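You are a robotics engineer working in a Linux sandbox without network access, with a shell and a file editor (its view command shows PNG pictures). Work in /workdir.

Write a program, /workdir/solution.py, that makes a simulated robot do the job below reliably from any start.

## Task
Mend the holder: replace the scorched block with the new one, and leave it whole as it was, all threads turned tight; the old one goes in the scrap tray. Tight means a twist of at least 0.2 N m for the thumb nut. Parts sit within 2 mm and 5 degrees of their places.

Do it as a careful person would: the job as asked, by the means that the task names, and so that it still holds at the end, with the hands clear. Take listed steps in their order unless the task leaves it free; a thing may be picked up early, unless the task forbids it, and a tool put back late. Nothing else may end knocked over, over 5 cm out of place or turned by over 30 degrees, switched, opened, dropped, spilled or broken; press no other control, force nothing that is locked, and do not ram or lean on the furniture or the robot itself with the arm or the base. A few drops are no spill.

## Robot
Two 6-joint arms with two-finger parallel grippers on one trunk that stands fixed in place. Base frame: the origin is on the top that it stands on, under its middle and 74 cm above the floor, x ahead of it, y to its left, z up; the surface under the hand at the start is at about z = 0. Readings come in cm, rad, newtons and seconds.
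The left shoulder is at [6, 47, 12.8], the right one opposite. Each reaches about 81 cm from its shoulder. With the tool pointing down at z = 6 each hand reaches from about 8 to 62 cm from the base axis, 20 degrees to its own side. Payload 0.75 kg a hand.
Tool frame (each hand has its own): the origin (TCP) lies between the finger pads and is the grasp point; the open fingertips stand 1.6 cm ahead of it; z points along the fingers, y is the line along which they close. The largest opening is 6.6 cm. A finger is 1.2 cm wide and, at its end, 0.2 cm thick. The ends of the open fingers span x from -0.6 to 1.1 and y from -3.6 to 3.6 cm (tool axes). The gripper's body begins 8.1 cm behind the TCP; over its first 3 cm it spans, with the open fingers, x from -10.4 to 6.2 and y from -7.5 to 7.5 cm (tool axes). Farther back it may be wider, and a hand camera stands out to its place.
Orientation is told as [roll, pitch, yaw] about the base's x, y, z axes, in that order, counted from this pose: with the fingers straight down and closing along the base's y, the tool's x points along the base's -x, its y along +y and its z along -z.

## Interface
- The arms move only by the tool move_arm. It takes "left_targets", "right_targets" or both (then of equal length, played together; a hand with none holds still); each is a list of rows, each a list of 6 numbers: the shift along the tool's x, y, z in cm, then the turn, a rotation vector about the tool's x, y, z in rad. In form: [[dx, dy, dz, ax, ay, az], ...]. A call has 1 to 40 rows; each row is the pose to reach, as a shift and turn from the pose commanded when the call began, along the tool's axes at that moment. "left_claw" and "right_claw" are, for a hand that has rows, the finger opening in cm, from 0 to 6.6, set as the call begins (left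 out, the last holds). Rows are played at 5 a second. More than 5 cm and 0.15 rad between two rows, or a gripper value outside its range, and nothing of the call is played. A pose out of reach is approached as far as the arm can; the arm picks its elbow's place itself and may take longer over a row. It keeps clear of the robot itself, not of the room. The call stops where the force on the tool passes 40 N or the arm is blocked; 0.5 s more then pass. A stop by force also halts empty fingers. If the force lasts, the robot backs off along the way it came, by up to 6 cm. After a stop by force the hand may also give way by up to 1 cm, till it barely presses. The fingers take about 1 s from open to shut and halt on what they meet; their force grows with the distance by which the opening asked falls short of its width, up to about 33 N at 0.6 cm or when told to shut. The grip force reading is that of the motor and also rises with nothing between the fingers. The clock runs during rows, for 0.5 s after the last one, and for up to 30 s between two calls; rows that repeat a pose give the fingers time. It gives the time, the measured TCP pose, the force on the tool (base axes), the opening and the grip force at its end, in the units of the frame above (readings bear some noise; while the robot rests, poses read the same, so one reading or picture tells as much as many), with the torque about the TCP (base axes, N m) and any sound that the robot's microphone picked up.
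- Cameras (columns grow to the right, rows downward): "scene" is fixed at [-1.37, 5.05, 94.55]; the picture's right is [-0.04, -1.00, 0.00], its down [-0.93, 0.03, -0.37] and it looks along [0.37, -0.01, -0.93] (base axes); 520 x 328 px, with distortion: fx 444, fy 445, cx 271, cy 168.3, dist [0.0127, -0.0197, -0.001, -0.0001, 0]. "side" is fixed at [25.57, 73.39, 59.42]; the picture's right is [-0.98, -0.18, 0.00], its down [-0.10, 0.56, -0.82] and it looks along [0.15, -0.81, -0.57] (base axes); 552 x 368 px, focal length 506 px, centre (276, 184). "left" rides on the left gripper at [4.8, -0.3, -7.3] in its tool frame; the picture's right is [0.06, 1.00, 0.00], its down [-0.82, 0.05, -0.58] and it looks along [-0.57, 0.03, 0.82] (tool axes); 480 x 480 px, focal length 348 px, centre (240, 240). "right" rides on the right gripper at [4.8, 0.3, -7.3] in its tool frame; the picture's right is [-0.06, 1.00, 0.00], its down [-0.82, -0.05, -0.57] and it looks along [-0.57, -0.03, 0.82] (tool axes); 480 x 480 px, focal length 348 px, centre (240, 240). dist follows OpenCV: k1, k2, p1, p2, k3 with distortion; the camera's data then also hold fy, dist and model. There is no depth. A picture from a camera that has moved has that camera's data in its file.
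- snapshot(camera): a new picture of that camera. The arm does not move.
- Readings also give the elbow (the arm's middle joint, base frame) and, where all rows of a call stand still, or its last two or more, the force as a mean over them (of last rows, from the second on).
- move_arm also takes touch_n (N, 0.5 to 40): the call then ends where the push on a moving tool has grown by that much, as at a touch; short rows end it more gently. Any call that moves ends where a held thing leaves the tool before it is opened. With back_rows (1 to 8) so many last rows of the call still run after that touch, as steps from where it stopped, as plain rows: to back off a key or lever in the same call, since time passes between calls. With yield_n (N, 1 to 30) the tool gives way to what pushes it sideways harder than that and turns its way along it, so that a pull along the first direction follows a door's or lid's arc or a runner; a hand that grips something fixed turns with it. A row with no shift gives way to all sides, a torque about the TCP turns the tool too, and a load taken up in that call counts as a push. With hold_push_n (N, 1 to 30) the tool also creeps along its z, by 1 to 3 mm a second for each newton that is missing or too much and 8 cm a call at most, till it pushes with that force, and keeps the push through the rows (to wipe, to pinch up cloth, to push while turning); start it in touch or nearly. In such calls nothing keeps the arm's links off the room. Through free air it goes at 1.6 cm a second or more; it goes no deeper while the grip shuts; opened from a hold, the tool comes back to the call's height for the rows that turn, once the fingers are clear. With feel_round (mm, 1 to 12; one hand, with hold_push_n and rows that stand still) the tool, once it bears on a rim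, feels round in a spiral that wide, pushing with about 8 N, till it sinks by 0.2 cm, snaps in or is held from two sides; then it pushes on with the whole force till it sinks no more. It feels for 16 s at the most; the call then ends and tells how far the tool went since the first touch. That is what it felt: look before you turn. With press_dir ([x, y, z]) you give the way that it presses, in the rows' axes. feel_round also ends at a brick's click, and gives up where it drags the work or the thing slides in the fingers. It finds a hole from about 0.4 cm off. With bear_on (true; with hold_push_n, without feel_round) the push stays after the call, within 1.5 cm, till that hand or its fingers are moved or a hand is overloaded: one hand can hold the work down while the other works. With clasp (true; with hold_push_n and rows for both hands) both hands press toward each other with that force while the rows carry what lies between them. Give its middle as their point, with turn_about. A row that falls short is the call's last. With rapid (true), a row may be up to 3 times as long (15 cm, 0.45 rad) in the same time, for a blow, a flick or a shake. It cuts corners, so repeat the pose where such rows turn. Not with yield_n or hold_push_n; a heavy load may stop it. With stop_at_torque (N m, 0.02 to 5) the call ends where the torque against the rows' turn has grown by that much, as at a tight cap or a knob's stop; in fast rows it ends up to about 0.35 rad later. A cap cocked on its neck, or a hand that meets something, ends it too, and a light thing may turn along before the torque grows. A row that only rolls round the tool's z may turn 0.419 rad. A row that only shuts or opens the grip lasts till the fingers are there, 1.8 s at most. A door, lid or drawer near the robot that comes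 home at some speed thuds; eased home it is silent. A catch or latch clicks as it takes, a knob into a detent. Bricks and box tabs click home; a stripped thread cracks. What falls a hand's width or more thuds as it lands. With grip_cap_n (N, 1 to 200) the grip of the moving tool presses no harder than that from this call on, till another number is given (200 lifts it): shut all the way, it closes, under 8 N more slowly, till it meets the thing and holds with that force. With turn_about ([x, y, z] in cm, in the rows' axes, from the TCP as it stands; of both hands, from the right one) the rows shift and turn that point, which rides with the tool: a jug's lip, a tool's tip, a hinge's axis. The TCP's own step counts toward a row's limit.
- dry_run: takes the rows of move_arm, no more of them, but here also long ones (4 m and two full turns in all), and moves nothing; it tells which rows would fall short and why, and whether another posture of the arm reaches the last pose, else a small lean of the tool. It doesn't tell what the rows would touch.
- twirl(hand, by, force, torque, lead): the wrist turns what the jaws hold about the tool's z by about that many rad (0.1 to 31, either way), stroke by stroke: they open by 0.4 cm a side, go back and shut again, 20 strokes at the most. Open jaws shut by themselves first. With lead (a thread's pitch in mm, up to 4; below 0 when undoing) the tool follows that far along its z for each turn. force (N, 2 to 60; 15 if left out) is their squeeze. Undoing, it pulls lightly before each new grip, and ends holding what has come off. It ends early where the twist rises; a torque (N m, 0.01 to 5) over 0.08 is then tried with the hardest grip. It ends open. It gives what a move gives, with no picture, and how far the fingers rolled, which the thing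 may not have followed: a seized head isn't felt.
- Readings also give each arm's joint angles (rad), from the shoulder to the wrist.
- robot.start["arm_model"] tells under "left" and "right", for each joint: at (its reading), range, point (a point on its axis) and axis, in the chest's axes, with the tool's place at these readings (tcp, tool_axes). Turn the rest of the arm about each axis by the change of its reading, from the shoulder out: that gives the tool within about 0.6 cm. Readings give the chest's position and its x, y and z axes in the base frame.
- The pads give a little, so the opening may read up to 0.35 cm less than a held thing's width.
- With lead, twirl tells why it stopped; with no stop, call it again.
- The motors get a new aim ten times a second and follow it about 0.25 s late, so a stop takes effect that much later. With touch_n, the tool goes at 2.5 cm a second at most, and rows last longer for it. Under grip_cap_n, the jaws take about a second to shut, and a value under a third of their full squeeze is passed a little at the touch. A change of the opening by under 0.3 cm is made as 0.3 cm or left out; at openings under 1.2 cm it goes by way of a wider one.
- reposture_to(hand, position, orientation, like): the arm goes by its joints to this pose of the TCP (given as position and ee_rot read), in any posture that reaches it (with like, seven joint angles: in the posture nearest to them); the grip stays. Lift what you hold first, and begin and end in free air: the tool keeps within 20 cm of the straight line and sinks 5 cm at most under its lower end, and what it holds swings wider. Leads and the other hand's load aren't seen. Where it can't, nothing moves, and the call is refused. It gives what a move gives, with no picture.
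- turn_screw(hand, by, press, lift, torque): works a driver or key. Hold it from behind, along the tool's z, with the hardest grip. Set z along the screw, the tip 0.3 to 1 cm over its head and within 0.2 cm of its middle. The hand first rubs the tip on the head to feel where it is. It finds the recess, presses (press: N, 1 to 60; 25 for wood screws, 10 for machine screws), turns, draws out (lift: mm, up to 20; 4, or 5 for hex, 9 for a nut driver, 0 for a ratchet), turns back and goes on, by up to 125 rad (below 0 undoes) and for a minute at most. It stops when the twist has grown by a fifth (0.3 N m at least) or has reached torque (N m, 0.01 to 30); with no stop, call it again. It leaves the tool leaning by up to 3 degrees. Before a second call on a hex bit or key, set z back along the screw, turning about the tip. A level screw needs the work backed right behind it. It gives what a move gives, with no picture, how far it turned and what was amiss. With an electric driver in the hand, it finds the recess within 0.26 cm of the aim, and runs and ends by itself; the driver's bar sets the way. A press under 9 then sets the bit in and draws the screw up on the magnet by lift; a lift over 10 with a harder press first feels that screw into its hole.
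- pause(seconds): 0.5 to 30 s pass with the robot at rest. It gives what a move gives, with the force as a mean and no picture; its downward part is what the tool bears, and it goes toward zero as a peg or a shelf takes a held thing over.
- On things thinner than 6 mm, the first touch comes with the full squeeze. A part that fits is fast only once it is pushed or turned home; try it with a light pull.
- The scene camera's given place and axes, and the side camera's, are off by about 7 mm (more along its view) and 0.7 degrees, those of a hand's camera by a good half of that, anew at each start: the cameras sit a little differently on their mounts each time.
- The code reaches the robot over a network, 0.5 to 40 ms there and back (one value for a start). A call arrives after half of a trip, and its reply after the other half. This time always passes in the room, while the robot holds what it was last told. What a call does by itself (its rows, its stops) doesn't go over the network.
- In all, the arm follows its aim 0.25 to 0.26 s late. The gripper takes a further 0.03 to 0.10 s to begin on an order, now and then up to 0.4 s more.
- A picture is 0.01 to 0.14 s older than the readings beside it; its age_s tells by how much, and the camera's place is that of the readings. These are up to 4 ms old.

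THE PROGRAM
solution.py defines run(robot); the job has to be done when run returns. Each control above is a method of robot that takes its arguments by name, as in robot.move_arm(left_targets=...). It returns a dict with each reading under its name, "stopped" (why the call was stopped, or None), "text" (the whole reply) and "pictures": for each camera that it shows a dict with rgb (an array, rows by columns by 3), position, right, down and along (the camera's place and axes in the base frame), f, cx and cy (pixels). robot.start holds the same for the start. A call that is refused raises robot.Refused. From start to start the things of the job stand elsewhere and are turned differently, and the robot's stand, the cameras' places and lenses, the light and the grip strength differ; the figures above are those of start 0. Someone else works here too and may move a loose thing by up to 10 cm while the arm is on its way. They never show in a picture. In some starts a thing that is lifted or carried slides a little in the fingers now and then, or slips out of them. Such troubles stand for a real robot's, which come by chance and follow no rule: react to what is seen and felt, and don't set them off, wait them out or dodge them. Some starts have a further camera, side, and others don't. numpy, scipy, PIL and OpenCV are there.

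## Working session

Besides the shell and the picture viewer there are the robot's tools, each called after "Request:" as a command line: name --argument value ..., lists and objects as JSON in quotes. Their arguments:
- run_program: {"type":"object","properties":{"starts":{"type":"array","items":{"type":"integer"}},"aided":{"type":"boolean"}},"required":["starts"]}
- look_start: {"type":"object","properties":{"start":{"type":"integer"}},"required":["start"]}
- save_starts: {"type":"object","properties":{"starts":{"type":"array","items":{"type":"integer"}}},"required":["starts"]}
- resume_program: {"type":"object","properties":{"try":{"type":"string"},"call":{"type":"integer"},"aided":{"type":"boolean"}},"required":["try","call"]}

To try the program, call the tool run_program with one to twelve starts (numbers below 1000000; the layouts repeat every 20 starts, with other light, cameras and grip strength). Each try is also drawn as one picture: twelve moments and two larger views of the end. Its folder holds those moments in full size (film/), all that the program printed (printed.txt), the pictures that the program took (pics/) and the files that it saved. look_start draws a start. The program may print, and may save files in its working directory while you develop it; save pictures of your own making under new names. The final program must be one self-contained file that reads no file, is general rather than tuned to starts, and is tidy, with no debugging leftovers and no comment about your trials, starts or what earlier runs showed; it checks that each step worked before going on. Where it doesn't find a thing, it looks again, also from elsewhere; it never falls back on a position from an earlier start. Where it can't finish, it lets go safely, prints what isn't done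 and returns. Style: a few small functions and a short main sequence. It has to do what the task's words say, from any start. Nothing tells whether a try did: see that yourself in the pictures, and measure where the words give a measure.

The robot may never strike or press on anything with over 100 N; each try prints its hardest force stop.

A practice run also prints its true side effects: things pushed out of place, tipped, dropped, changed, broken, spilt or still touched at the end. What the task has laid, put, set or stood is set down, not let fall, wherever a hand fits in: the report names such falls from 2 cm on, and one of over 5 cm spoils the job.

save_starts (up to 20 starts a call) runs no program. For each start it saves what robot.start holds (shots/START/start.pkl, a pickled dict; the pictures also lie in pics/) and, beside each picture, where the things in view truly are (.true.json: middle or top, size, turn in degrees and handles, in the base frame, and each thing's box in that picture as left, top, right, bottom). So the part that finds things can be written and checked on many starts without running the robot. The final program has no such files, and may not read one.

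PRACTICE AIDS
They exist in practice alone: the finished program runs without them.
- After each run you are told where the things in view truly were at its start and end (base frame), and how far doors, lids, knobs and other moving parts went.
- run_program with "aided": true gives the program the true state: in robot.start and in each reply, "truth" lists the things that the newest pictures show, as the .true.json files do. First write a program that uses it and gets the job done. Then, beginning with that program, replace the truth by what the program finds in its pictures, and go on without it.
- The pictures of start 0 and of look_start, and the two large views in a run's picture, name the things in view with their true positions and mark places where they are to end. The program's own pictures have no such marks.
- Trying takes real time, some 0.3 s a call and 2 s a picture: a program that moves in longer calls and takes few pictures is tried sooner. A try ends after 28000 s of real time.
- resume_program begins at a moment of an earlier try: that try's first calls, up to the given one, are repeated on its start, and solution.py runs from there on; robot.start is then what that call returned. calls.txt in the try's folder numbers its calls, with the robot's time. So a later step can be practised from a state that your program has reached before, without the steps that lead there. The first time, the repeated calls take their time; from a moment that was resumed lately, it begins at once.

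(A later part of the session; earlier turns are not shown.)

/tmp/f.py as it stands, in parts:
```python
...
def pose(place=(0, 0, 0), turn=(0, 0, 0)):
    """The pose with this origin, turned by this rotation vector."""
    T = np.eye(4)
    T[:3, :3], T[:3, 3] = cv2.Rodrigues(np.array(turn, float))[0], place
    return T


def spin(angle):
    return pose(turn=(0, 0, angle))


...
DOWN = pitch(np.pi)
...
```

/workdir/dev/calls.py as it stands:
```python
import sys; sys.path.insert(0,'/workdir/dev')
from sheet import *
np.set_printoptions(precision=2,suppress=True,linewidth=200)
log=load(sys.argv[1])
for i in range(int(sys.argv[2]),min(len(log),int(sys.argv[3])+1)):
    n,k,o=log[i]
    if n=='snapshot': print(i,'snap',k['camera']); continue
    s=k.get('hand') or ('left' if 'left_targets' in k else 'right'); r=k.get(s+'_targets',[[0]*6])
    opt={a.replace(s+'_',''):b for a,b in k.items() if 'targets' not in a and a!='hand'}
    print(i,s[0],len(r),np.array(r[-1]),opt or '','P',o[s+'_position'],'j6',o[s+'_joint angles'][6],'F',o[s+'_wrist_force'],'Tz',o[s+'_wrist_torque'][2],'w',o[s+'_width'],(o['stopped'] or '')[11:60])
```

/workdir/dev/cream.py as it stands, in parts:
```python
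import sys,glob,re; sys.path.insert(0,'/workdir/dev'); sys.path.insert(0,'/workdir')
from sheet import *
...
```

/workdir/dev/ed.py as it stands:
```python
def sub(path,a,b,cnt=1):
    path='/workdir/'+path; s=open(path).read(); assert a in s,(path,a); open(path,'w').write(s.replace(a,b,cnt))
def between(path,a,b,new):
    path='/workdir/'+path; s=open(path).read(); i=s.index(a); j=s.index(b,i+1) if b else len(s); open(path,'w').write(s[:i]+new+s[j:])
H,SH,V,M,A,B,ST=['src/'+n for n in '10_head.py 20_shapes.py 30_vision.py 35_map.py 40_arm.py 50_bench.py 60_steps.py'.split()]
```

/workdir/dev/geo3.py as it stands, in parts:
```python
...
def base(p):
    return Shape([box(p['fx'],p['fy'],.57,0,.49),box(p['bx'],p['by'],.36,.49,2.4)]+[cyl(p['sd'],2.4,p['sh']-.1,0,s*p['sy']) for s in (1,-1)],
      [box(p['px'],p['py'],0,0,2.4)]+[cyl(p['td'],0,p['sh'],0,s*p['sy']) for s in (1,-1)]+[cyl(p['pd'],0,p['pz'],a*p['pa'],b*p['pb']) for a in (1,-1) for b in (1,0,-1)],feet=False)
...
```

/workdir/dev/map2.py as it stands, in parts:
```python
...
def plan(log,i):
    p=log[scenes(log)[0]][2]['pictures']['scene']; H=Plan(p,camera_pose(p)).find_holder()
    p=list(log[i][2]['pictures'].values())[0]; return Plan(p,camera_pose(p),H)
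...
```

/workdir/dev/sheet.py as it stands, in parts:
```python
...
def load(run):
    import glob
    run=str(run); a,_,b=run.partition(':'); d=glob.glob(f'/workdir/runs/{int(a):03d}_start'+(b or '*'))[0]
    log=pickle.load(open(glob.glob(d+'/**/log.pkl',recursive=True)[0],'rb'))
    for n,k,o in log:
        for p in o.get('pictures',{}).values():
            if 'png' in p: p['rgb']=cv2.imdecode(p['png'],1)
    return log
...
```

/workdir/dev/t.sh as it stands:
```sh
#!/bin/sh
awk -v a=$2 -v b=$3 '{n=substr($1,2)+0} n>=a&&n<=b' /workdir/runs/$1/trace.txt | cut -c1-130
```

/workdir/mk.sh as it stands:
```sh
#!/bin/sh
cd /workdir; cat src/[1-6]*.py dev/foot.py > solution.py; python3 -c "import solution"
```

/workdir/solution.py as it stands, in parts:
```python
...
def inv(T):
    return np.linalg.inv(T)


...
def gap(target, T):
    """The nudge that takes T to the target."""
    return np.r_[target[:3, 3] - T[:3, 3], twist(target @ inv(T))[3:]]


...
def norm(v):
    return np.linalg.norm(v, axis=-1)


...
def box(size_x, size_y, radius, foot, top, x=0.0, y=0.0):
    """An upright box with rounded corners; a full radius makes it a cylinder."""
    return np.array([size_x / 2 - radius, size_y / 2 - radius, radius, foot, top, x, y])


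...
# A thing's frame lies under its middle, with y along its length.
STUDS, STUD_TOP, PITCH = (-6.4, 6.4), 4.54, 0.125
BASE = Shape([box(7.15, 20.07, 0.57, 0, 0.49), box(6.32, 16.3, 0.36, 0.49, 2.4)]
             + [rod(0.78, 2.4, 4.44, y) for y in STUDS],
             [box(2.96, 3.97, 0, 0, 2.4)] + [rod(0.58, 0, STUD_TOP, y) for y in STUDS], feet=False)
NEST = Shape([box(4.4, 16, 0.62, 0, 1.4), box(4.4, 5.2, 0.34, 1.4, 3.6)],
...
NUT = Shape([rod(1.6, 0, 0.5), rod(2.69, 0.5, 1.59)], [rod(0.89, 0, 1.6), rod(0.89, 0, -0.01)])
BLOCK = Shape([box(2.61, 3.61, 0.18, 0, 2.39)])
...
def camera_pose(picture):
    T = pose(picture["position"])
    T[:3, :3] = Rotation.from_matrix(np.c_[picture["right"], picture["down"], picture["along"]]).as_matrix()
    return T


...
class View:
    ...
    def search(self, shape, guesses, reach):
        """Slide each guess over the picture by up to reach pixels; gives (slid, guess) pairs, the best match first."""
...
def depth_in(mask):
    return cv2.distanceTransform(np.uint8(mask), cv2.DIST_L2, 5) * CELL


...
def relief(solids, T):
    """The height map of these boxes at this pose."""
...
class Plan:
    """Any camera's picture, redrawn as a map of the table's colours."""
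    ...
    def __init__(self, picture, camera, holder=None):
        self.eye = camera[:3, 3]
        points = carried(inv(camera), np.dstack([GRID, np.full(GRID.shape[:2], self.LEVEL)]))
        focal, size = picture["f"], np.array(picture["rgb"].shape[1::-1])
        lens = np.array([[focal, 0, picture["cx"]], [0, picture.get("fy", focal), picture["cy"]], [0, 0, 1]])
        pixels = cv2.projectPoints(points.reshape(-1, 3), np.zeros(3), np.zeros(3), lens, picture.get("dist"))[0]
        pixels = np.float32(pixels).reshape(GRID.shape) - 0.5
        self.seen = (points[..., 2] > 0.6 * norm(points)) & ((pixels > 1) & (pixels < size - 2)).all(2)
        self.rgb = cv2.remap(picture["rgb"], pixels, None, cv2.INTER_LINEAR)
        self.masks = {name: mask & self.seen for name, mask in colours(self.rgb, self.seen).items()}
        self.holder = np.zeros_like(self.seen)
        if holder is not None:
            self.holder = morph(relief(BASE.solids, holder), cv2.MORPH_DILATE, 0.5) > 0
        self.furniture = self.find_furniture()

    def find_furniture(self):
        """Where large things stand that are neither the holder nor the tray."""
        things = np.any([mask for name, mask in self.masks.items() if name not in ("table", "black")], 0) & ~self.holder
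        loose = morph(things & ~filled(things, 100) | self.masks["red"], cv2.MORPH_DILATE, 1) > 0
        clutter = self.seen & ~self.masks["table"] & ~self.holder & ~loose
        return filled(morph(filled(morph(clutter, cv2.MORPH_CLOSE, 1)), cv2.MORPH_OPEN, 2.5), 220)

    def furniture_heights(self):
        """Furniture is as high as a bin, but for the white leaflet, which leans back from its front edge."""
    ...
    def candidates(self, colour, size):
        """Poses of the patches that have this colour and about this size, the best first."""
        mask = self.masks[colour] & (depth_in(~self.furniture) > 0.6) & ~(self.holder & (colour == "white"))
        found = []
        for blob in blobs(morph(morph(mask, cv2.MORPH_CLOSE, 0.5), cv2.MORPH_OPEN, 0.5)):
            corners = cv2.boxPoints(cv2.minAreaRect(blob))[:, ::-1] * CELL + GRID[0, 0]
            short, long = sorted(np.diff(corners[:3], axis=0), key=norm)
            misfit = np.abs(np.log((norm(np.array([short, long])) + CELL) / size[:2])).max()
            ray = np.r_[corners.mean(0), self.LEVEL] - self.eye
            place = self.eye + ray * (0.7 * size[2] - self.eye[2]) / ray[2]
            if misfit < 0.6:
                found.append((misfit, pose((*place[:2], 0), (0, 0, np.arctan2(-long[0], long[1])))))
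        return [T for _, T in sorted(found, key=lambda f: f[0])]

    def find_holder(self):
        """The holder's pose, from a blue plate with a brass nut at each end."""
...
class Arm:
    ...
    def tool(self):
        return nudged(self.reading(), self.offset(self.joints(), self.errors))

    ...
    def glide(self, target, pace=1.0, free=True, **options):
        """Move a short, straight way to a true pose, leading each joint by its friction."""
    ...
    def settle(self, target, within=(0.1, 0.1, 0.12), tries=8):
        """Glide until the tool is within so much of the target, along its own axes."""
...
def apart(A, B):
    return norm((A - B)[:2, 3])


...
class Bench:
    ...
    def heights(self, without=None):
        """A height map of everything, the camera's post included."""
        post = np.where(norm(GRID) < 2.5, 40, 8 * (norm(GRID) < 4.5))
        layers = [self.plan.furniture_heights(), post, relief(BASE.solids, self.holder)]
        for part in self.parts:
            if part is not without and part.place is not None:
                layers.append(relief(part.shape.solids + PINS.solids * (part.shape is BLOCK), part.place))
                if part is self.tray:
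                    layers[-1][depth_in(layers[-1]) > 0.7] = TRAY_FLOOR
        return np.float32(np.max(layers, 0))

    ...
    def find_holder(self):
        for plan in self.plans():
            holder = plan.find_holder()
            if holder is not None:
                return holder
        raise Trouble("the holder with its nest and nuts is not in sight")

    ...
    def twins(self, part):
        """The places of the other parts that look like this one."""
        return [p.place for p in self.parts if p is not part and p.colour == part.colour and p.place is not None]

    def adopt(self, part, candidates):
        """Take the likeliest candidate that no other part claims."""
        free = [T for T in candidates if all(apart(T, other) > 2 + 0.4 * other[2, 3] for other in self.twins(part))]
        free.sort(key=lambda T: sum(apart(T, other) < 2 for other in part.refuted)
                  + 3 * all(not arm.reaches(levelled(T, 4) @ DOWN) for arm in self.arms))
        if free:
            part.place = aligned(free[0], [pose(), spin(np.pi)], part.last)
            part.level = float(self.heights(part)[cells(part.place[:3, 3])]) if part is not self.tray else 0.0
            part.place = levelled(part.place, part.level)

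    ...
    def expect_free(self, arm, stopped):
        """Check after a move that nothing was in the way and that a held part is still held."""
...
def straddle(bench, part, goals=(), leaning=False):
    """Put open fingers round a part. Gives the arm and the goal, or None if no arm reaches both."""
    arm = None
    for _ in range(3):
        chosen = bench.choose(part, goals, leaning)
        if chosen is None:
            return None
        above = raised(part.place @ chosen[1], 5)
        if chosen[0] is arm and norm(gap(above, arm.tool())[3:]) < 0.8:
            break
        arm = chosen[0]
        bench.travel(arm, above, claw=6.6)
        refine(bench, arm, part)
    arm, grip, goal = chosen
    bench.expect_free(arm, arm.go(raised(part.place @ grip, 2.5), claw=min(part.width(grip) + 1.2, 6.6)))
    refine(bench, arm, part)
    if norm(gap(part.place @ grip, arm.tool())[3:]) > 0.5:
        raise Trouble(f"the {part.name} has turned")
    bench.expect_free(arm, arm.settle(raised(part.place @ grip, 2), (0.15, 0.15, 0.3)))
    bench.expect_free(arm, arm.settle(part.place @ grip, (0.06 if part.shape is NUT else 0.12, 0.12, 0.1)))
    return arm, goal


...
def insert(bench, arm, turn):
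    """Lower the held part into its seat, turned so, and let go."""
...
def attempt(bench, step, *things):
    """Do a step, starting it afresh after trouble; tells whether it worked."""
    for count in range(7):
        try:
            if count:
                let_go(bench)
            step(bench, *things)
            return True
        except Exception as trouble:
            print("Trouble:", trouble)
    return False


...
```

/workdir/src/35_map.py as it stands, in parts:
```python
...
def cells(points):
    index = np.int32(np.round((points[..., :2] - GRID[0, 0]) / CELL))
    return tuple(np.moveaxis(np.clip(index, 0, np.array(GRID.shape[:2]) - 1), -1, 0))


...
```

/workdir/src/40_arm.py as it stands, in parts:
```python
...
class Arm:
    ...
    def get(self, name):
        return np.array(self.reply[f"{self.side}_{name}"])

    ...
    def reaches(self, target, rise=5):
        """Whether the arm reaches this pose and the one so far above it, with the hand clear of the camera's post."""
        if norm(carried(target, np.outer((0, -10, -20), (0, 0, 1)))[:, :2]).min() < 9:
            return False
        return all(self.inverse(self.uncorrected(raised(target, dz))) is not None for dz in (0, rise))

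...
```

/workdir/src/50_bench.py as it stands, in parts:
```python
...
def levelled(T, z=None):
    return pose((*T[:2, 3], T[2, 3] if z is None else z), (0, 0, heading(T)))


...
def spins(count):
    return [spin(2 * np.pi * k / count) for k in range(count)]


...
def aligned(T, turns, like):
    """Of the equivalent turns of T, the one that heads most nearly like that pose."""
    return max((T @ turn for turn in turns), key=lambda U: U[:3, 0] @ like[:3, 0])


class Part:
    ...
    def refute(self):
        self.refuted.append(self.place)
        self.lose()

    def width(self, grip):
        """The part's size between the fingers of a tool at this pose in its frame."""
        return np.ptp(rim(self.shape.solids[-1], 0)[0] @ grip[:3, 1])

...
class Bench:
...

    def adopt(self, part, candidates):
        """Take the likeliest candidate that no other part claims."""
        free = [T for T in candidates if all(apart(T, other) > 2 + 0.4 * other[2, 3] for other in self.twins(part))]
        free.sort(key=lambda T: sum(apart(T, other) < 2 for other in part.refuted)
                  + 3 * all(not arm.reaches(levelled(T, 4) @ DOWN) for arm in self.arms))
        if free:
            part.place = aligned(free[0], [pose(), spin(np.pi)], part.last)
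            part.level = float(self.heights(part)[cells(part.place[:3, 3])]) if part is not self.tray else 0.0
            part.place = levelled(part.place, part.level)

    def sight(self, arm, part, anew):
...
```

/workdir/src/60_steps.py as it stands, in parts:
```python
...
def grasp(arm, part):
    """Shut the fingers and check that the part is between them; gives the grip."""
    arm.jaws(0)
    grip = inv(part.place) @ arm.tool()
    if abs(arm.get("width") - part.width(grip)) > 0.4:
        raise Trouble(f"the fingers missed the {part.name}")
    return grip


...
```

```bash
cd /workdir && cat > /tmp/e.py <<'EOF'
import sys; sys.path.insert(0,'/workdir/dev')
from ed import *
sub(M,'''        self.furniture = self.find_furniture()

''','''        self.furniture = self.find_furniture()
        self.masks["white"] &= ~self.find_metal()

    def find_metal(self):
        """The holder's bare base, which is as bright as the new block but more bluish."""
        bright, warmth = self.holder & self.masks["white"], np.log((self.rgb[..., 0] + 8.0) / (self.rgb[..., 2] + 8.0))
        return bright & (warmth < np.median(warmth[bright]) + 0.04) if bright.any() else bright

''')
sub(M,''' & (depth_in(~self.furniture) > 0.6) & ~(self.holder & (colour == "white"))
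''',''' & (depth_in(~self.furniture) > 0.6)
''')
sub(B,'''        free = [T for T in candidates if all(apart(T, other) > 2 + 0.4 * other[2, 3] for other in self.twins(part))]
''','''        free = [T for T in candidates if apart(T, self.holder) < 40
                and all(apart(T, other) > 2 + 0.4 * other[2, 3] for other in self.twins(part))]
''')
sub(B,'"""Take the likeliest candidate that no other part claims."""','"""Take the likeliest candidate in the work area that no other part claims."""')
sub(B,'''        layers = [self.plan.furniture_heights(), post, relief(BASE.solids, self.holder)]
''','''        base = relief(BASE.solids, self.holder)
        base[relief([POCKET], self.holder) > 0] = POCKET[3]
        layers = [self.plan.furniture_heights(), post, base]
''')
sub(SH,'''STUDS, STUD_TOP, PITCH = (-6.4, 6.4), 4.54, 0.125
''','''STUDS, STUD_TOP, PITCH, POCKET = (-6.4, 6.4), 4.54, 0.125, box(2.96, 3.97, 0, 1.4, 2.4)
''')
sub(SH,"[box(2.96, 3.97, 0, 0, 2.4)] + ","[POCKET] + ")
sub(ST,'''    bench.expect_free(arm, arm.settle(part.place @ grip, (0.06 if part.shape is NUT else 0.12, 0.12, 0.1)))
''','''    if arm.settle(part.place @ grip, (0.06 if part.shape is NUT else 0.12, 0.12, 0.1)):
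        arm.glide(arm.tool(), free=False)
        bench.expect_free(arm, norm(gap(part.place @ grip, arm.tool())[:3]) > 0.35)
''')
sub(ST,"for count in range(7):","for count in range(10):")
EOF
python3 /tmp/e.py && ./mk.sh && cat > dev/cream2.py <<'EOF'
import sys,glob,re; sys.path.insert(0,'/workdir/dev'); sys.path.insert(0,'/workdir')
from sheet import *
from solution import *
np.set_printoptions(precision=1,suppress=True,linewidth=200)
for d in sorted(glob.glob('/workdir/runs/02[045]_start*')):
    tr=open(d+'/trace.txt').read(); run=d[-11:-8]+':'+d[-2:]
    m=re.search(r'\[(\d+)\] > fit nest',tr); n=int(m[1]) if m else 256
    log=load(run); S=[(i,o['pictures']['scene']) for i,(a,k,o) in enumerate(log) if a=='snapshot' and k['camera']=='scene']
    holder=Plan(S[0][1],camera_pose(S[0][1])).find_holder(); out=[]
    for i,pic in S:
        C=Plan(pic,camera_pose(pic),holder).candidates('white',BLOCK.size); C=[T for T in C if apart(T,holder)<40]
        on=[(inv(holder)@T)[:2,3] for T in C if (np.abs((inv(holder)@T)[:2,3])<(4,10.5)).all()]
        out.append(('*' if i>n and '*' not in ''.join(out) else '')+str(len(C)-len(on))+''.join(map(str,on)))
    print(run,' '.join(out))
EOF
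python3 dev/cream2.py
```

```text
020:31 1[-0.2 -9.2] 1[ 0.2 -9.2] 1[ 0.1 -9.2] 1[ 0.2 -9.2] 1 1 1 1[-0. -0.] 1[-0. -0.] *0[ 0.2 -0.1] 0 0[ 0.1 -9.2] 0[ 0.2 -9.2] 0[ 0.1 -9.2]
020:40 1 1 1 1 1 1 1 1 1[ 0.1 -0. ] 1 *0[-0.   0.1] 0 0 0 0
020:43 1 1 1 1 1 1 1 1 1 *0[ 0.1 -0.2] 0 0 0 0
020:46 1 1 1 1 1 1 1 1 1 *0[ 0.3 -0.2] 0 0 0 0
020:48 2 2 2 2 2 2 2 2 2 *1[-0.6  0.2] 1 1 1 1
020:49 1 1 1 1 1 1 1 1 1 *0[0.2 0.8] 0 0 0 0
020:52 2 2 2 2 2 2 1 2 2 *0[0.6 0.2] 0 0 1 1 1
020:53 1 1 1 1 1 1 1 1 1 *0[0.6 0.1] 0 0 0 0
020:55 1 1 2 1 2 2 1 2 1 2 *1[0.5 0.2] 1 0 0 0 0 0 0 0
020:56 1 1 1 1 1 1 1 1 1 *0[0.5 0.3] 0 0 0 0
020:57 1 1 1 1 1 1 1 1 1 *0[0.9 0.2] 0 0 0 0 0 0 0 0
020:59 1 1 1 1 1 1 1 1 1 1 1 1 1 1 1
024:60 1 1 1 1 1 1 1 1 1 *0[0.3 0.3] 0 0 0 0 0 0 0
024:61 1 1 1 1 1 1 1 1 1 1 1 *0[-0.  -0.1] 0 0 0 0
024:62 2 2 2 2 2 2 3 2[-0.1 -0. ] 2[-0.1 -0. ] *2[ 0.3 -0.3] 2 1 1 1 0 1 1 1
024:63 1 1 1 1 1 1 1 1 1 1 *0[0.3 0.1] 0[0.3 0.1] 0[0.3 0.1] 0 0 0 0
024:64 1 1 1 1 1 1 1 1 1 *0[ 0.  -0.2] 0 0 0 0
024:65 1 1 1 1 1 1 1 1 1 *0[0.4 0.4] 0 0 0 0
024:66 1 1 1 1 1 1 1 1 1 1 *0[0.6 0. ] 0 0 0 0
024:67 1 1 1 1 1 1 1 1 1 1 *0[ 0.7 -0.4] 0 0 0 0
024:68 1 1 1 1 1 1 1 1 1 1 *0[0.5 0.5] 0 0 0 0
024:69 2 2 2 2 2 2 2 2 2 2 *1[0.5 0.6] 1 1 1 1
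024:70 1 1 1 1 1 1 1 1 1[-0.2 -0.2] *0[ 0.5 -0.3] 0[ 0.5 -0.3] 0[ 0.5 -0.3] 0 0 0 0 0 0 0 0
024:71 2 2 2 2 2 2 2 2 2 2 *1[0.3 0.2] 1 1 1 1
025:72 1 1 1 1 1 1 1 1 1 *0[0.5 0. ] 0[0.6 0. ] 0[0.6 0. ] 0[0.5 0.1] 0[0.6 0. ] 0[0.6 0. ]
025:73 1 1 1 1 1 1 1 1[-0.1  0. ] 1 1 *0[ 0.3 -0.1] 0[-2.7 -9.2] 0 0 0
025:74 2 2 2 2 1 2 1 2 1 *1[ 0.3 -0.3] 1 1 1 0 1
025:75 1 1 2 2 1 1 1 2[-0.3  0.1] 2[-0.3  0.1] *0[ 0.9 -0.2] 0 1 1 0
025:76 1 1 1 1 1 1 1 1 1 *0[0.2 0.2] 0 0 0 0 0 0 0 0 0
025:77 1 1 1 1 1 1 1 1 1 *0[ 1.  -0.3] 0[ 1.  -0.3] 0 0 0 0
025:78 1 1 1 1 1 1 1 1 1 *0[-0.3 -0.1] 0 0 0 0
025:79 1 1 1 1 1 1 1 1 1[ 0.1 -0. ] *0[-0.  -0.2] 0 0 0 0
025:80 1 1 1 1 1 1 1 1[-0.1 -0. ] 1[-0.1  0.1] *0[0.6 0.1] 0 0 0 0
025:81 1 1 1 1 1 1 1 1[ 0.  -0.2] 1 *0[0.3 0.1] 0 0 0 0
025:82 1 1 1 1 1 1 1 1 1 *0[ 0.3 -0.6] 0 0 0 0 0
025:83 1 1 1 1 1 1 1 1 1 *0[0.7 0.4] 0 0 0 0
```

```bash
cd /workdir && cat > /tmp/e.py <<'EOF'
import sys; sys.path.insert(0,'/workdir/dev')
from ed import *
sub(B,'''        free.sort(key=lambda T: sum(apart(T, other) < 2 for other in part.refuted)
''','''        free.sort(key=lambda T: sum(apart(T, other) < 2 for other in part.refuted) + 0.5 * self.plan.holder[cells(T[:3, 3])]
''')
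between(B,"    def adopt(self","        if free:",'''    def adopt(self, part, candidates):
        """Take the likeliest candidate in the work area that no other part claims."""
        def unlikeliness(T):
            refuted = sum(apart(T, other) < 2 for other in part.refuted)
            reached = any(arm.reaches(levelled(T, 4) @ DOWN) for arm in self.arms)
            return refuted + 3 * (not reached) + 0.5 * self.plan.holder[cells(T[:3, 3])]

        free = [T for T in candidates if apart(T, self.holder) < 40
                and all(apart(T, other) > 2 + 0.4 * other[2, 3] for other in self.twins(part))]
''')
sub(B,"aligned(free[0], [pose(), spin(np.pi)], part.last)","aligned(min(free, key=unlikeliness), spins(2), part.last)")
sub(ST,'''    if abs(arm.get("width") - part.width(grip)) > 0.4:
        raise''','''    if abs(arm.get("width") - part.width(grip)) > 0.4:
        if not part.seated:
            part.refute()
        raise''')
EOF
python3 /tmp/e.py && ./mk.sh && sed -n '/def adopt/,/def sight(/p' src/50_bench.py
```

```text
    def adopt(self, part, candidates):
        """Take the likeliest candidate in the work area that no other part claims."""
        def unlikeliness(T):
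            refuted = sum(apart(T, other) < 2 for other in part.refuted)
            reached = any(arm.reaches(levelled(T, 4) @ DOWN) for arm in self.arms)
            return refuted + 3 * (not reached) + 0.5 * self.plan.holder[cells(T[:3, 3])]

        free = [T for T in candidates if apart(T, self.holder) < 40
                and all(apart(T, other) > 2 + 0.4 * other[2, 3] for other in self.twins(part))]
        if free:
            part.place = aligned(min(free, key=unlikeliness), spins(2), part.last)
            part.level = float(self.heights(part)[cells(part.place[:3, 3])]) if part is not self.tray else 0.0
            part.place = levelled(part.place, part.level)

    def sight(self, arm, part, anew):
```

Request:
run_program --starts '[72,84,85,86,87,88,89,90,91,92,93,94]'

```text
start 72: the program ran to its end; ended at 814 s after 524 calls; force stops 0; side effects: none; picture: runs/026_start72/film.png
truly, at the start (base frame, cm): block middle [37.3, 18.1, 1.7], turned 98.0 degrees; connector nest middle [29.5, 0.0, 4.2], turned -90.0 degrees; thumb nut middle [29.5, 6.4, 4.6], turned -90.0 degrees; thumb nut middle [29.5, -6.4, 4.6], turned -90.0 degrees; scorched block middle [29.5, 0.0, 3.1], turned -90.0 degrees; scrap tray top [27.3, -23.5, 0.4], turned -94.0 degrees; scrap tray middle [27.3, -23.5, 1.4], turned -94.0 degrees; test holder leaflet middle [60.6, -4.4, 13.3], turned -91.0 degrees
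truly, at the end (base frame, cm): block middle [29.5, 0.0, 3.1], turned 90.0 degrees; connector nest middle [29.5, 0.0, 4.2], turned -90.0 degrees; thumb nut middle [29.5, 6.4, 4.6], turned 28.0 degrees; thumb nut middle [29.5, -6.4, 4.6], turned 167.0 degrees; scorched block middle [27.5, -24.8, 2.1], turned -94.0 degrees; scrap tray top [27.2, -23.8, 0.4], turned -95.0 degrees; parts bin middle [37.0, 56.0, 5.0], turned -88.0 degrees; parts bin middle [37.0, -57.0, 5.0], turned -92.0 degrees; scrap tray middle [27.2, -23.8, 1.4], turned -95.0 degrees
[106] Trouble: the thumb nut slipped out of the fingers
The holder is mended.

start 84: the program ran to its end; ended at 809 s after 530 calls; force stops 0; side effects: none; picture: runs/026_start84/film.png
truly, at the start (base frame, cm): block middle [40.7, 40.9, 1.7], turned 11.0 degrees; connector nest middle [29.5, 15.0, 4.2], turned -90.0 degrees; thumb nut middle [29.5, 21.4, 4.6], turned -90.0 degrees; thumb nut middle [29.5, 8.6, 4.6], turned -90.0 degrees; scorched block middle [29.5, 15.0, 3.1], turned -90.0 degrees; scrap tray top [34.7, -7.8, 0.4], turned -96.0 degrees; scrap tray middle [34.7, -7.8, 1.4], turned -96.0 degrees; test holder leaflet middle [59.8, 19.1, 13.3], turned -107.0 degrees; parts bin middle [37.0, 71.0, 5.0], turned -88.0 degrees
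truly, at the end (base frame, cm): block middle [29.5, 15.0, 3.1], turned 90.0 degrees; connector nest middle [29.5, 15.0, 4.2], turned -90.0 degrees; thumb nut middle [29.5, 21.4, 4.6], turned 131.0 degrees; thumb nut middle [29.5, 8.6, 4.6], turned 40.0 degrees; scorched block middle [34.5, -7.8, 2.1], turned -97.0 degrees; scrap tray top [34.7, -7.8, 0.4], turned -96.0 degrees; parts bin middle [37.0, -42.0, 5.0], turned -92.0 degrees; parts bin middle [37.0, 71.0, 5.0], turned -88.0 degrees
[435] Trouble: the thumb nut slipped out of the fingers
The holder is mended.

start 85: the program ran to its end; ended at 818 s after 516 calls; force stops 0; side effects: none; picture: runs/026_start85/film.png
truly, at the start (base frame, cm): block middle [36.8, 6.9, 1.7], turned 121.0 degrees; connector nest middle [24.5, 5.0, 4.2], turned -90.0 degrees; thumb nut middle [24.5, 11.4, 4.6], turned -90.0 degrees; thumb nut middle [24.5, -1.4, 4.6], turned -90.0 degrees; scorched block middle [24.5, 5.0, 3.1], turned -90.0 degrees; scrap tray top [33.8, -12.2, 0.4], turned -82.0 degrees; scrap tray middle [33.8, -12.2, 1.4], turned -82.0 degrees; test holder leaflet middle [58.0, 6.8, 13.3], turned -77.0 degrees; parts bin middle [32.0, -52.0, 5.0], turned -92.0 degrees
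truly, at the end (base frame, cm): block middle [24.5, 5.0, 3.1], turned 90.0 degrees; connector nest middle [24.5, 4.9, 4.2], turned -90.0 degrees; thumb nut middle [24.5, 11.4, 4.6], turned -41.0 degrees; thumb nut middle [24.5, -1.4, 4.6], turned 123.0 degrees; scorched block middle [33.9, -13.6, 2.1], turned -82.0 degrees; scrap tray top [33.8, -12.2, 0.4], turned -82.0 degrees; parts bin middle [32.0, -52.0, 5.0], turned -92.0 degrees; parts bin middle [32.0, 61.0, 5.0], turned -88.0 degrees; harness clip middle [58.9, -49.6, 1.2], turned -20.0 degrees; parts bin middle [61.0, -52.0, 5.0], turned -88.0 degrees; harness clip middle [61.1, -54.8, 1.2], turned 10.0 degrees; scrap tray middle [33.8, -12.2, 1.4], turned -82.0 degrees
[187] Trouble: the nest slipped out of the fingers
The holder is mended.

start 86: the program ran to its end; ended at 799 s after 528 calls; force stops 0; side effects: none; picture: runs/026_start86/film.png
truly, at the start (base frame, cm): block middle [26.2, 17.0, 1.7], turned 169.0 degrees; connector nest middle [29.5, 5.0, 4.2], turned -90.0 degrees; thumb nut middle [29.5, 11.4, 4.6], turned -90.0 degrees; thumb nut middle [29.5, -1.4, 4.6], turned -90.0 degrees; scorched block middle [29.5, 5.0, 3.1], turned -90.0 degrees; scrap tray top [42.1, 6.0, 0.4], turned -106.0 degrees; scrap tray middle [42.1, 6.0, 1.4], turned -106.0 degrees; test holder leaflet middle [62.0, 0.1, 13.3], turned -93.0 degrees; parts bin middle [37.0, 61.0, 5.0], turned -88.0 degrees
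truly, at the end (base frame, cm): block middle [29.5, 5.0, 3.1], turned 90.0 degrees; connector nest middle [29.5, 4.9, 4.2], turned -90.0 degrees; thumb nut middle [29.5, 11.4, 4.6], turned 22.0 degrees; thumb nut middle [29.5, -1.4, 4.6], turned 176.0 degrees; scorched block middle [42.5, 7.3, 2.1], turned -106.0 degrees; scrap tray top [42.1, 6.0, 0.4], turned -106.0 degrees; parts bin middle [37.0, -52.0, 5.0], turned -92.0 degrees; parts bin middle [37.0, 61.0, 5.0], turned -88.0 degrees; harness clip middle [63.9, -49.6, 1.2], turned -20.0 degrees
The holder is mended.

start 87: the program ran to its end; ended at 864 s after 505 calls; force stops 0; side effects: none; picture: runs/026_start87/film.png
truly, at the start (base frame, cm): block middle [35.9, -10.7, 1.7], turned 126.0 degrees; connector nest middle [29.5, 0.0, 4.2], turned -90.0 degrees; thumb nut middle [29.5, 6.4, 4.6], turned -90.0 degrees; thumb nut middle [29.5, -6.4, 4.6], turned -90.0 degrees; scorched block middle [29.5, 0.0, 3.1], turned -90.0 degrees; scrap tray top [15.7, -13.1, 0.4], turned 40.0 degrees; test holder leaflet middle [58.8, 1.8, 13.3], turned -105.0 degrees; scrap tray middle [15.7, -13.1, 1.4], turned 40.0 degrees; parts bin middle [37.0, -57.0, 5.0], turned -92.0 degrees
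truly, at the end (base frame, cm): block middle [33.1, -35.3, 1.3], turned 24.0 degrees; connector nest middle [18.4, 7.8, 1.8], turned -90.0 degrees; thumb nut middle [29.6, 15.6, 0.8], turned -178.0 degrees; thumb nut middle [29.7, -15.8, 0.8], turned -173.0 degrees; scorched block middle [16.5, -13.8, 2.1], turned -50.0 degrees; scrap tray top [15.7, -13.1, 0.4], turned 40.0 degrees; parts bin middle [37.0, 56.0, 5.0], turned -88.0 degrees; parts bin middle [37.0, -57.0, 5.0], turned -92.0 degrees; scrap tray middle [15.7, -13.1, 1.4], turned 40.0 degrees
[250] Trouble: the new block slipped out of the fingers
[300] Trouble: the new block is not where it was
[325] Trouble: the hand met something on its way
[350] Trouble: the hand met something on its way
[375] Trouble: the hand met something on its way
[400] Trouble: the hand met something on its way
[425] Trouble: the hand met something on its way
[450] Trouble: the hand met something on its way
[475] Trouble: the hand met something on its way
[500] Trouble: the hand met something on its way
Not done: fit the new block; fit the nest; screw the thumb nuts on tight; check the result

start 88: the program ran to its end; ended at 754 s after 479 calls; force stops 0; side effects: none; picture: runs/026_start88/film.png
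truly, at the start (base frame, cm): block middle [41.9, 16.9, 1.7], turned 93.0 degrees; connector nest middle [29.5, 10.0, 4.2], turned -90.0 degrees; thumb nut middle [29.5, 16.4, 4.6], turned -90.0 degrees; thumb nut middle [29.5, 3.6, 4.6], turned -90.0 degrees; scorched block middle [29.5, 10.0, 3.1], turned -90.0 degrees; scrap tray top [36.6, -11.1, 0.4], turned -85.0 degrees; scrap tray middle [36.6, -11.1, 1.4], turned -85.0 degrees; test holder leaflet middle [56.8, 17.0, 13.3], turned -88.0 degrees; parts bin middle [37.0, 66.0, 5.0], turned -88.0 degrees
truly, at the end (base frame, cm): block middle [29.5, 10.0, 3.1], turned 90.0 degrees; connector nest middle [29.5, 10.0, 4.2], turned -90.0 degrees; thumb nut middle [29.5, 16.4, 4.6], turned 35.0 degrees; thumb nut middle [29.5, 3.6, 4.6], turned 45.0 degrees; scorched block middle [35.6, -11.1, 2.1], turned -85.0 degrees; scrap tray top [36.6, -11.1, 0.4], turned -85.0 degrees; parts bin middle [37.0, -47.0, 5.0], turned -92.0 degrees; parts bin middle [37.0, 66.0, 5.0], turned -88.0 degrees; scrap tray middle [36.6, -11.1, 1.4], turned -85.0 degrees; harness clip middle [63.9, -44.6, 1.2], turned -20.0 degrees
The holder is mended.

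start 89: the program ran to its end; ended at 794 s after 508 calls; force stops 0; side effects: none; picture: runs/026_start89/film.png
truly, at the start (base frame, cm): block middle [24.0, 18.3, 1.7], turned 81.0 degrees; connector nest middle [29.5, 10.0, 4.2], turned -90.0 degrees; thumb nut middle [29.5, 16.4, 4.6], turned -90.0 degrees; thumb nut middle [29.5, 3.6, 4.6], turned -90.0 degrees; scorched block middle [29.5, 10.0, 3.1], turned -90.0 degrees; scrap tray top [24.4, -16.3, 0.4], turned -123.0 degrees; scrap tray middle [24.4, -16.3, 1.4], turned -123.0 degrees; test holder leaflet middle [59.3, 15.1, 13.3], turned -78.0 degrees
truly, at the end (base frame, cm): block middle [29.5, 10.0, 3.1], turned 90.0 degrees; connector nest middle [29.5, 10.0, 4.2], turned -90.0 degrees; thumb nut middle [29.5, 16.4, 4.6], turned 40.0 degrees; thumb nut middle [29.5, 3.6, 4.6], turned 40.0 degrees; scorched block middle [24.5, -16.4, 2.1], turned -123.0 degrees; scrap tray top [24.4, -16.3, 0.4], turned -123.0 degrees; parts bin middle [37.0, -47.0, 5.0], turned -92.0 degrees; parts bin middle [37.0, 66.0, 5.0], turned -88.0 degrees; scrap tray middle [24.4, -16.3, 1.4], turned -123.0 degrees
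The holder is mended.

start 90: the program ran to its end; ended at 864 s after 547 calls; force stops 0; side effects: none; picture: runs/026_start90/film.png
truly, at the start (base frame, cm): block middle [22.3, 12.2, 1.7], turned -73.0 degrees; connector nest middle [24.5, 0.0, 4.2], turned -90.0 degrees; thumb nut middle [24.5, 6.4, 4.6], turned -90.0 degrees; thumb nut middle [24.5, -6.4, 4.6], turned -90.0 degrees; scorched block middle [24.5, 0.0, 3.1], turned -90.0 degrees; scrap tray top [21.8, -26.9, 0.4], turned -77.0 degrees; scrap tray middle [21.8, -26.9, 1.4], turned -77.0 degrees; test holder leaflet middle [55.9, 11.0, 13.3], turned -94.0 degrees; parts bin middle [32.0, -57.0, 5.0], turned -92.0 degrees
truly, at the end (base frame, cm): block middle [24.5, 0.0, 3.1], turned -90.0 degrees; connector nest middle [24.5, 0.1, 4.2], turned -90.0 degrees; thumb nut middle [24.5, 6.4, 4.6], turned 159.0 degrees; thumb nut middle [24.5, -6.4, 4.6], turned 165.0 degrees; scorched block middle [21.8, -26.8, 2.1], turned -78.0 degrees; scrap tray top [21.8, -26.9, 0.4], turned -77.0 degrees; parts bin middle [32.0, 56.0, 5.0], turned -88.0 degrees; parts bin middle [32.0, -57.0, 5.0], turned -92.0 degrees; scrap tray middle [21.8, -26.9, 1.4], turned -77.0 degrees; harness clip middle [58.9, -54.6, 1.2], turned -20.0 degrees; parts bin middle [61.0, -57.0, 5.0], turned -88.0 degrees; harness clip middle [61.1, -59.8, 1.2], turned 10.0 degrees; wire coil middle [63.0, 57.0, 1.4], turned 79.0 degrees
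[169] Trouble: the thumb nut does not show in the fingers
[170] While setting down: the thumb nut slipped out of the fingers
[281] Trouble: the nest slipped out of the fingers
The holder is mended.

start 91: the program ran to its end; ended at 774 s after 475 calls; force stops 0; side effects: none; picture: runs/026_start91/film.png
truly, at the start (base frame, cm): block middle [48.5, 21.0, 1.7], turned 173.0 degrees; connector nest middle [29.5, 0.0, 4.2], turned -90.0 degrees; thumb nut middle [29.5, 6.4, 4.6], turned -90.0 degrees; thumb nut middle [29.5, -6.4, 4.6], turned -90.0 degrees; scorched block middle [29.5, 0.0, 3.1], turned -90.0 degrees; scrap tray top [23.6, -22.8, 0.4], turned -125.0 degrees; scrap tray middle [23.6, -22.8, 1.4], turned -125.0 degrees; test holder leaflet middle [55.5, -9.0, 13.3], turned -84.0 degrees; parts bin middle [37.0, 56.0, 5.0], turned -88.0 degrees
truly, at the end (base frame, cm): block middle [29.5, 0.0, 3.1], turned 90.0 degrees; connector nest middle [29.5, 0.0, 4.2], turned -90.0 degrees; thumb nut middle [29.5, -6.4, 4.6], turned 70.0 degrees; thumb nut middle [29.5, 6.4, 4.6], turned 43.0 degrees; scorched block middle [23.5, -22.8, 2.1], turned -124.0 degrees; scrap tray top [23.6, -22.8, 0.4], turned -125.0 degrees; parts bin middle [37.0, 56.0, 5.0], turned -88.0 degrees; parts bin middle [37.0, -57.0, 5.0], turned -92.0 degrees; scrap tray middle [23.6, -22.8, 1.4], turned -125.0 degrees
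[312] Trouble: the thumb nut is not where it was
The holder is mended.

start 92: the program ran to its end; ended at 733 s after 481 calls; force stops 0; side effects: none; picture: runs/026_start92/film.png
truly, at the start (base frame, cm): block middle [37.3, 18.1, 1.7], turned 98.0 degrees; connector nest middle [29.5, 0.0, 4.2], turned -90.0 degrees; thumb nut middle [29.5, 6.4, 4.6], turned -90.0 degrees; thumb nut middle [29.5, -6.4, 4.6], turned -90.0 degrees; scorched block middle [29.5, 0.0, 3.1], turned -90.0 degrees; scrap tray top [27.3, -23.5, 0.4], turned -94.0 degrees; scrap tray middle [27.3, -23.5, 1.4], turned -94.0 degrees; test holder leaflet middle [60.6, -4.4, 13.3], turned -91.0 degrees
truly, at the end (base frame, cm): block middle [29.5, 0.0, 3.1], turned 90.0 degrees; connector nest middle [29.5, 0.0, 4.2], turned -90.0 degrees; thumb nut middle [29.5, 6.4, 4.6], turned -4.0 degrees; thumb nut middle [29.5, -6.4, 4.6], turned 129.0 degrees; scorched block middle [27.6, -24.6, 2.1], turned -93.0 degrees; scrap tray top [27.3, -23.5, 0.4], turned -94.0 degrees; parts bin middle [37.0, -57.0, 5.0], turned -92.0 degrees; parts bin middle [37.0, 56.0, 5.0], turned -88.0 degrees; scrap tray middle [27.3, -23.5, 1.4], turned -94.0 degrees
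The holder is mended.

start 93: the program ran to its end; ended at 726 s after 455 calls; force stops 0; side effects: none; picture: runs/026_start93/film.png
truly, at the start (base frame, cm): block middle [16.9, 22.2, 1.7], turned -148.0 degrees; connector nest middle [24.5, 15.0, 4.2], turned -90.0 degrees; thumb nut middle [24.5, 21.4, 4.6], turned -90.0 degrees; thumb nut middle [24.5, 8.6, 4.6], turned -90.0 degrees; scorched block middle [24.5, 15.0, 3.1], turned -90.0 degrees; scrap tray top [28.8, -3.2, 0.4], turned -82.0 degrees; parts bin middle [32.0, -42.0, 5.0], turned -92.0 degrees; harness clip middle [58.9, -39.6, 1.2], turned -20.0 degrees; parts bin middle [61.0, -42.0, 5.0], turned -88.0 degrees; harness clip middle [61.1, -44.8, 1.2], turned 10.0 degrees; harness clip middle [67.0, -41.8, 1.2], turned -82.0 degrees; test holder leaflet middle [51.5, 20.8, 13.3], turned -78.0 degrees; parts bin middle [32.0, 71.0, 5.0], turned -88.0 degrees
truly, at the end (base frame, cm): block middle [24.5, 15.0, 3.1], turned -90.0 degrees; connector nest middle [24.6, 15.0, 4.2], turned -90.0 degrees; thumb nut middle [24.5, 21.4, 4.6], turned 43.0 degrees; thumb nut middle [24.5, 8.6, 4.6], turned 44.0 degrees; scorched block middle [28.8, -3.1, 2.1], turned -82.0 degrees; scrap tray top [28.8, -3.2, 0.4], turned -82.0 degrees; parts bin middle [32.0, -42.0, 5.0], turned -92.0 degrees; parts bin middle [32.0, 71.0, 5.0], turned -88.0 degrees; test holder leaflet middle [51.5, 20.8, 13.3], turned -78.0 degrees; harness clip middle [58.9, -39.6, 1.2], turned -20.0 degrees; harness clip middle [61.1, -44.8, 1.2], turned 10.0 degrees; parts bin middle [61.0, -42.0, 5.0], turned -88.0 degrees
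The holder is mended.

start 94: the program ran to its end; ended at 751 s after 494 calls; force stops 0; side effects: none; picture: runs/026_start94/film.png
truly, at the start (base frame, cm): block middle [21.3, 13.3, 1.7], turned -80.0 degrees; connector nest middle [29.5, 10.0, 4.2], turned -90.0 degrees; thumb nut middle [29.5, 16.4, 4.6], turned -90.0 degrees; thumb nut middle [29.5, 3.6, 4.6], turned -90.0 degrees; scorched block middle [29.5, 10.0, 3.1], turned -90.0 degrees; scrap tray top [38.4, -10.7, 0.4], turned -105.0 degrees; scrap tray middle [38.4, -10.7, 1.4], turned -105.0 degrees; test holder leaflet middle [61.2, 21.4, 13.3], turned -92.0 degrees
truly, at the end (base frame, cm): block middle [29.5, 10.0, 3.1], turned -90.0 degrees; connector nest middle [29.5, 10.0, 4.2], turned -90.0 degrees; thumb nut middle [29.5, 16.4, 4.6], turned 42.0 degrees; thumb nut middle [29.5, 3.6, 4.6], turned 37.0 degrees; scorched block middle [38.8, -10.7, 2.1], turned -105.0 degrees; scrap tray top [38.4, -10.7, 0.4], turned -105.0 degrees; parts bin middle [37.0, -47.0, 5.0], turned -92.0 degrees; parts bin middle [37.0, 66.0, 5.0], turned -88.0 degrees; scrap tray middle [38.4, -10.7, 1.4], turned -105.0 degrees
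The holder is mended.
```

```bash
cd /workdir && dev/t.sh 026_start87 244 352 | grep -v "> s\|> p\|> l"; python3 dev/calls.py 26:87 310 328;  python3 dev/sheet.py 26:87 252 325 5 0.6
```

```text
[245] held 0.92 [0.01 0.02 3.05] [ 0.7 -0.4]
[245] > insert right
[249] held 0.94 [0.01 0.01 3.07] [ 0.7 -0.1]
[249]  fit Shape 0.98 [ 0.4  0.1  0.4 -0.  -0.1 -0.1]
[250] STOP row 3 (right hand): the held thing left the tool
[250] TROUBLE the new block slipped out of the fingers
[253] > fit new block
[258]  sight new block 0.79 0.57 tilt 26 | 0.68 0.33 tilt 0 | [30.88  0.62  4.03] cpu 6
[261]  sight new block 0.82 0.69 tilt 160 | [30.43  0.08  3.88] cpu 0
[264]  sight new block 0.69 0.47 tilt 21 | [29.88  0.12  3.69] cpu 0
[265]  sight new block 0.97 0.74 tilt 16 | 0.84 0.52 tilt 0 | [29.92  0.13  2.94] cpu 9
[270]  sight new block 1.04 0.81 tilt 20 | [30.04  0.44  3.31] cpu 0
[272]  sight new block 1.19 0.96 tilt 21 | [30.    0.45  3.57] cpu 0
[280] held 0.96 [-0.62 -0.01  2.23] [45.3  0.3]
[285] held 0.74 [-0.81  0.01  2.6 ] [45.4  0.2]
[287] STOP row 6 (right hand): touch
[296]  sight new block 1.09 0.79 tilt 90 | 0.99 0.84 tilt 0 | [ 40.4  -33.07   1.2 ] cpu 4
[299]  sight new block 0.00 0.00 tilt 90 | [ 37.49 -32.17   1.32] cpu 0
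[300]  sight new block 0.05 0.00 tilt 0 | 0.00 0.00 tilt 90 | [ 38.   -33.     1.19] cpu 3
[300] TROUBLE the new block is not where it was
[303] > fit new block
[308]  sight new block 1.09 0.79 tilt 92 | 0.88 0.78 tilt 0 | [ 33.04 -35.07   1.28] cpu 3
[313]  sight new block 0.98 0.95 tilt 88 | [ 33.02 -35.07   1.2 ] cpu 0
[319]  sight new block 1.22 0.95 tilt 92 | [ 33.21 -34.95   1.33] cpu 0
[324]  sight new block 0.98 0.96 tilt 93 | [ 33.03 -35.09   1.2 ] cpu 0
[325] TROUBLE the hand met something on its way
[328] > fit new block
[333]  sight new block 0.97 0.67 tilt 91 | 0.94 0.83 tilt 0 | [ 33.05 -35.05   1.27] cpu 3
[338]  sight new block 1.01 0.97 tilt 93 | [ 33.01 -35.04   1.15] cpu 0
[344]  sight new block 1.10 0.84 tilt 88 | [ 33.23 -34.98   1.45] cpu 0
[349]  sight new block 0.97 0.95 tilt 88 | [ 33.06 -35.08   1.2 ] cpu 0
[350] TROUBLE the hand met something on its way
310 r 1 [ 0.16 -0.15 -2.77  0.01  0.01  0.01] {'claw': 6.6} P [32.97, -37.53, 11.26] j6 -2.321 F [-0.2, -1.3, -1.7] Tz 0.02 w 6.57 
311 r 8 [-1.05 -1.8   1.75  0.24 -0.66  0.62] {'claw': 6.6} P [33.11, -35.27, 10.39] j6 -2.29 F [0.2, 0.2, 0.7] Tz -0.01 w 6.57 
312 r 1 [ 1.5   0.25  1.9  -0.   -0.01  0.01] {'claw': 6.6} P [32.82, -35.18, 8.1] j6 -2.32 F [0.9, 1.8, 0.5] Tz 0.01 w 6.57 
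313 snap right
314 r 1 [-1.42 -0.18 -1.66  0.01  0.01 -0.01] {'claw': 6.6} P [32.63, -35.15, 9.53] j6 -2.285 F [-0.5, 0.0, -1.5] Tz 0.0 w 6.57 
315 r 2 [-2.38  0.11 -2.87 -0.01  0.    0.  ] {'claw': 6.6} P [32.5, -35.28, 13.26] j6 -2.21 F [-0.9, 0.1, -1.0] Tz -0.05 w 6.57 
316 r 1 [ 0.87 -0.08  1.28 -0.    0.   -0.  ] {'claw': 6.6} P [33.06, -35.32, 12.43] j6 -2.224 F [-0.2, -0.4, 1.0] Tz 0.01 w 6.57 
317 r 4 [0.   0.   0.   0.   0.   1.45]  P [32.99, -35.21, 12.22] j6 -0.794 F [0.7, -0.7, 1.1] Tz 0.0 w 6.57 
318 r 15 [ 0.19 -2.41  4.11  0.94  1.07 -1.2 ] {'claw': 6.6} P [32.83, -34.26, 7.78] j6 -0.869 F [-0.1, -0.9, 1.6] Tz -0.02 w 6.57 
319 snap right
320 r 4 [ 0.    0.    0.    0.    0.   -1.44]  P [32.83, -34.32, 7.63] j6 -2.3 F [-0.1, -0.9, 0.3] Tz -0.02 w 6.57 
321 r 1 [ 0.32  1.56 -2.05  0.    0.01  0.02] {'claw': 6.6} P [32.73, -34.58, 9.49] j6 -2.339 F [-0.6, -0.2, -1.6] Tz 0.03 w 6.57 
322 r 15 [ 0.08  0.81  0.51  0.93 -1.09  1.18] {'claw': 6.6} P [33.32, -35.3, 10.29] j6 -2.281 F [0.5, -0.8, 0.7] Tz 0.09 w 6.57 
323 r 1 [ 1.31  0.18  1.87  0.   -0.    0.01] {'claw': 6.6} P [32.99, -35.19, 8.14] j6 -2.316 F [0.4, 0.4, 1.4] Tz 0.04 w 6.57 
324 snap right
325 r 25 [ 1.41 -0.25  2.2  -2.04 -0.   -2.36] {'claw': 4.81} P [32.79, -34.92, 6.56] j6 -3.051 F [-2.8, -0.5, -0.7] Tz -0.02 w 4.77 
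326 r 2 [ 0.  0. -0.  0. -0.  0.]  P [32.81, -34.92, 6.56] j6 -3.056 F [-1.1, -1.1, -0.5] Tz 0.0 w 4.77 
327 r 1 [0. 0. 0. 0. 0. 0.] {'grip_cap_n': 34, 'claw': 5.77} P [32.82, -34.93, 6.56] j6 -3.056 F [-1.5, -0.2, -0.6] Tz -0.04 w 5.77 
328 r 4 [-2.01  0.05 -2.71 -0.    0.02 -0.  ]  P [32.85, -34.98, 9.38] j6 -3.056 F [0.3, -0.3, -1.2] Tz 0.0 w 5.77 
```

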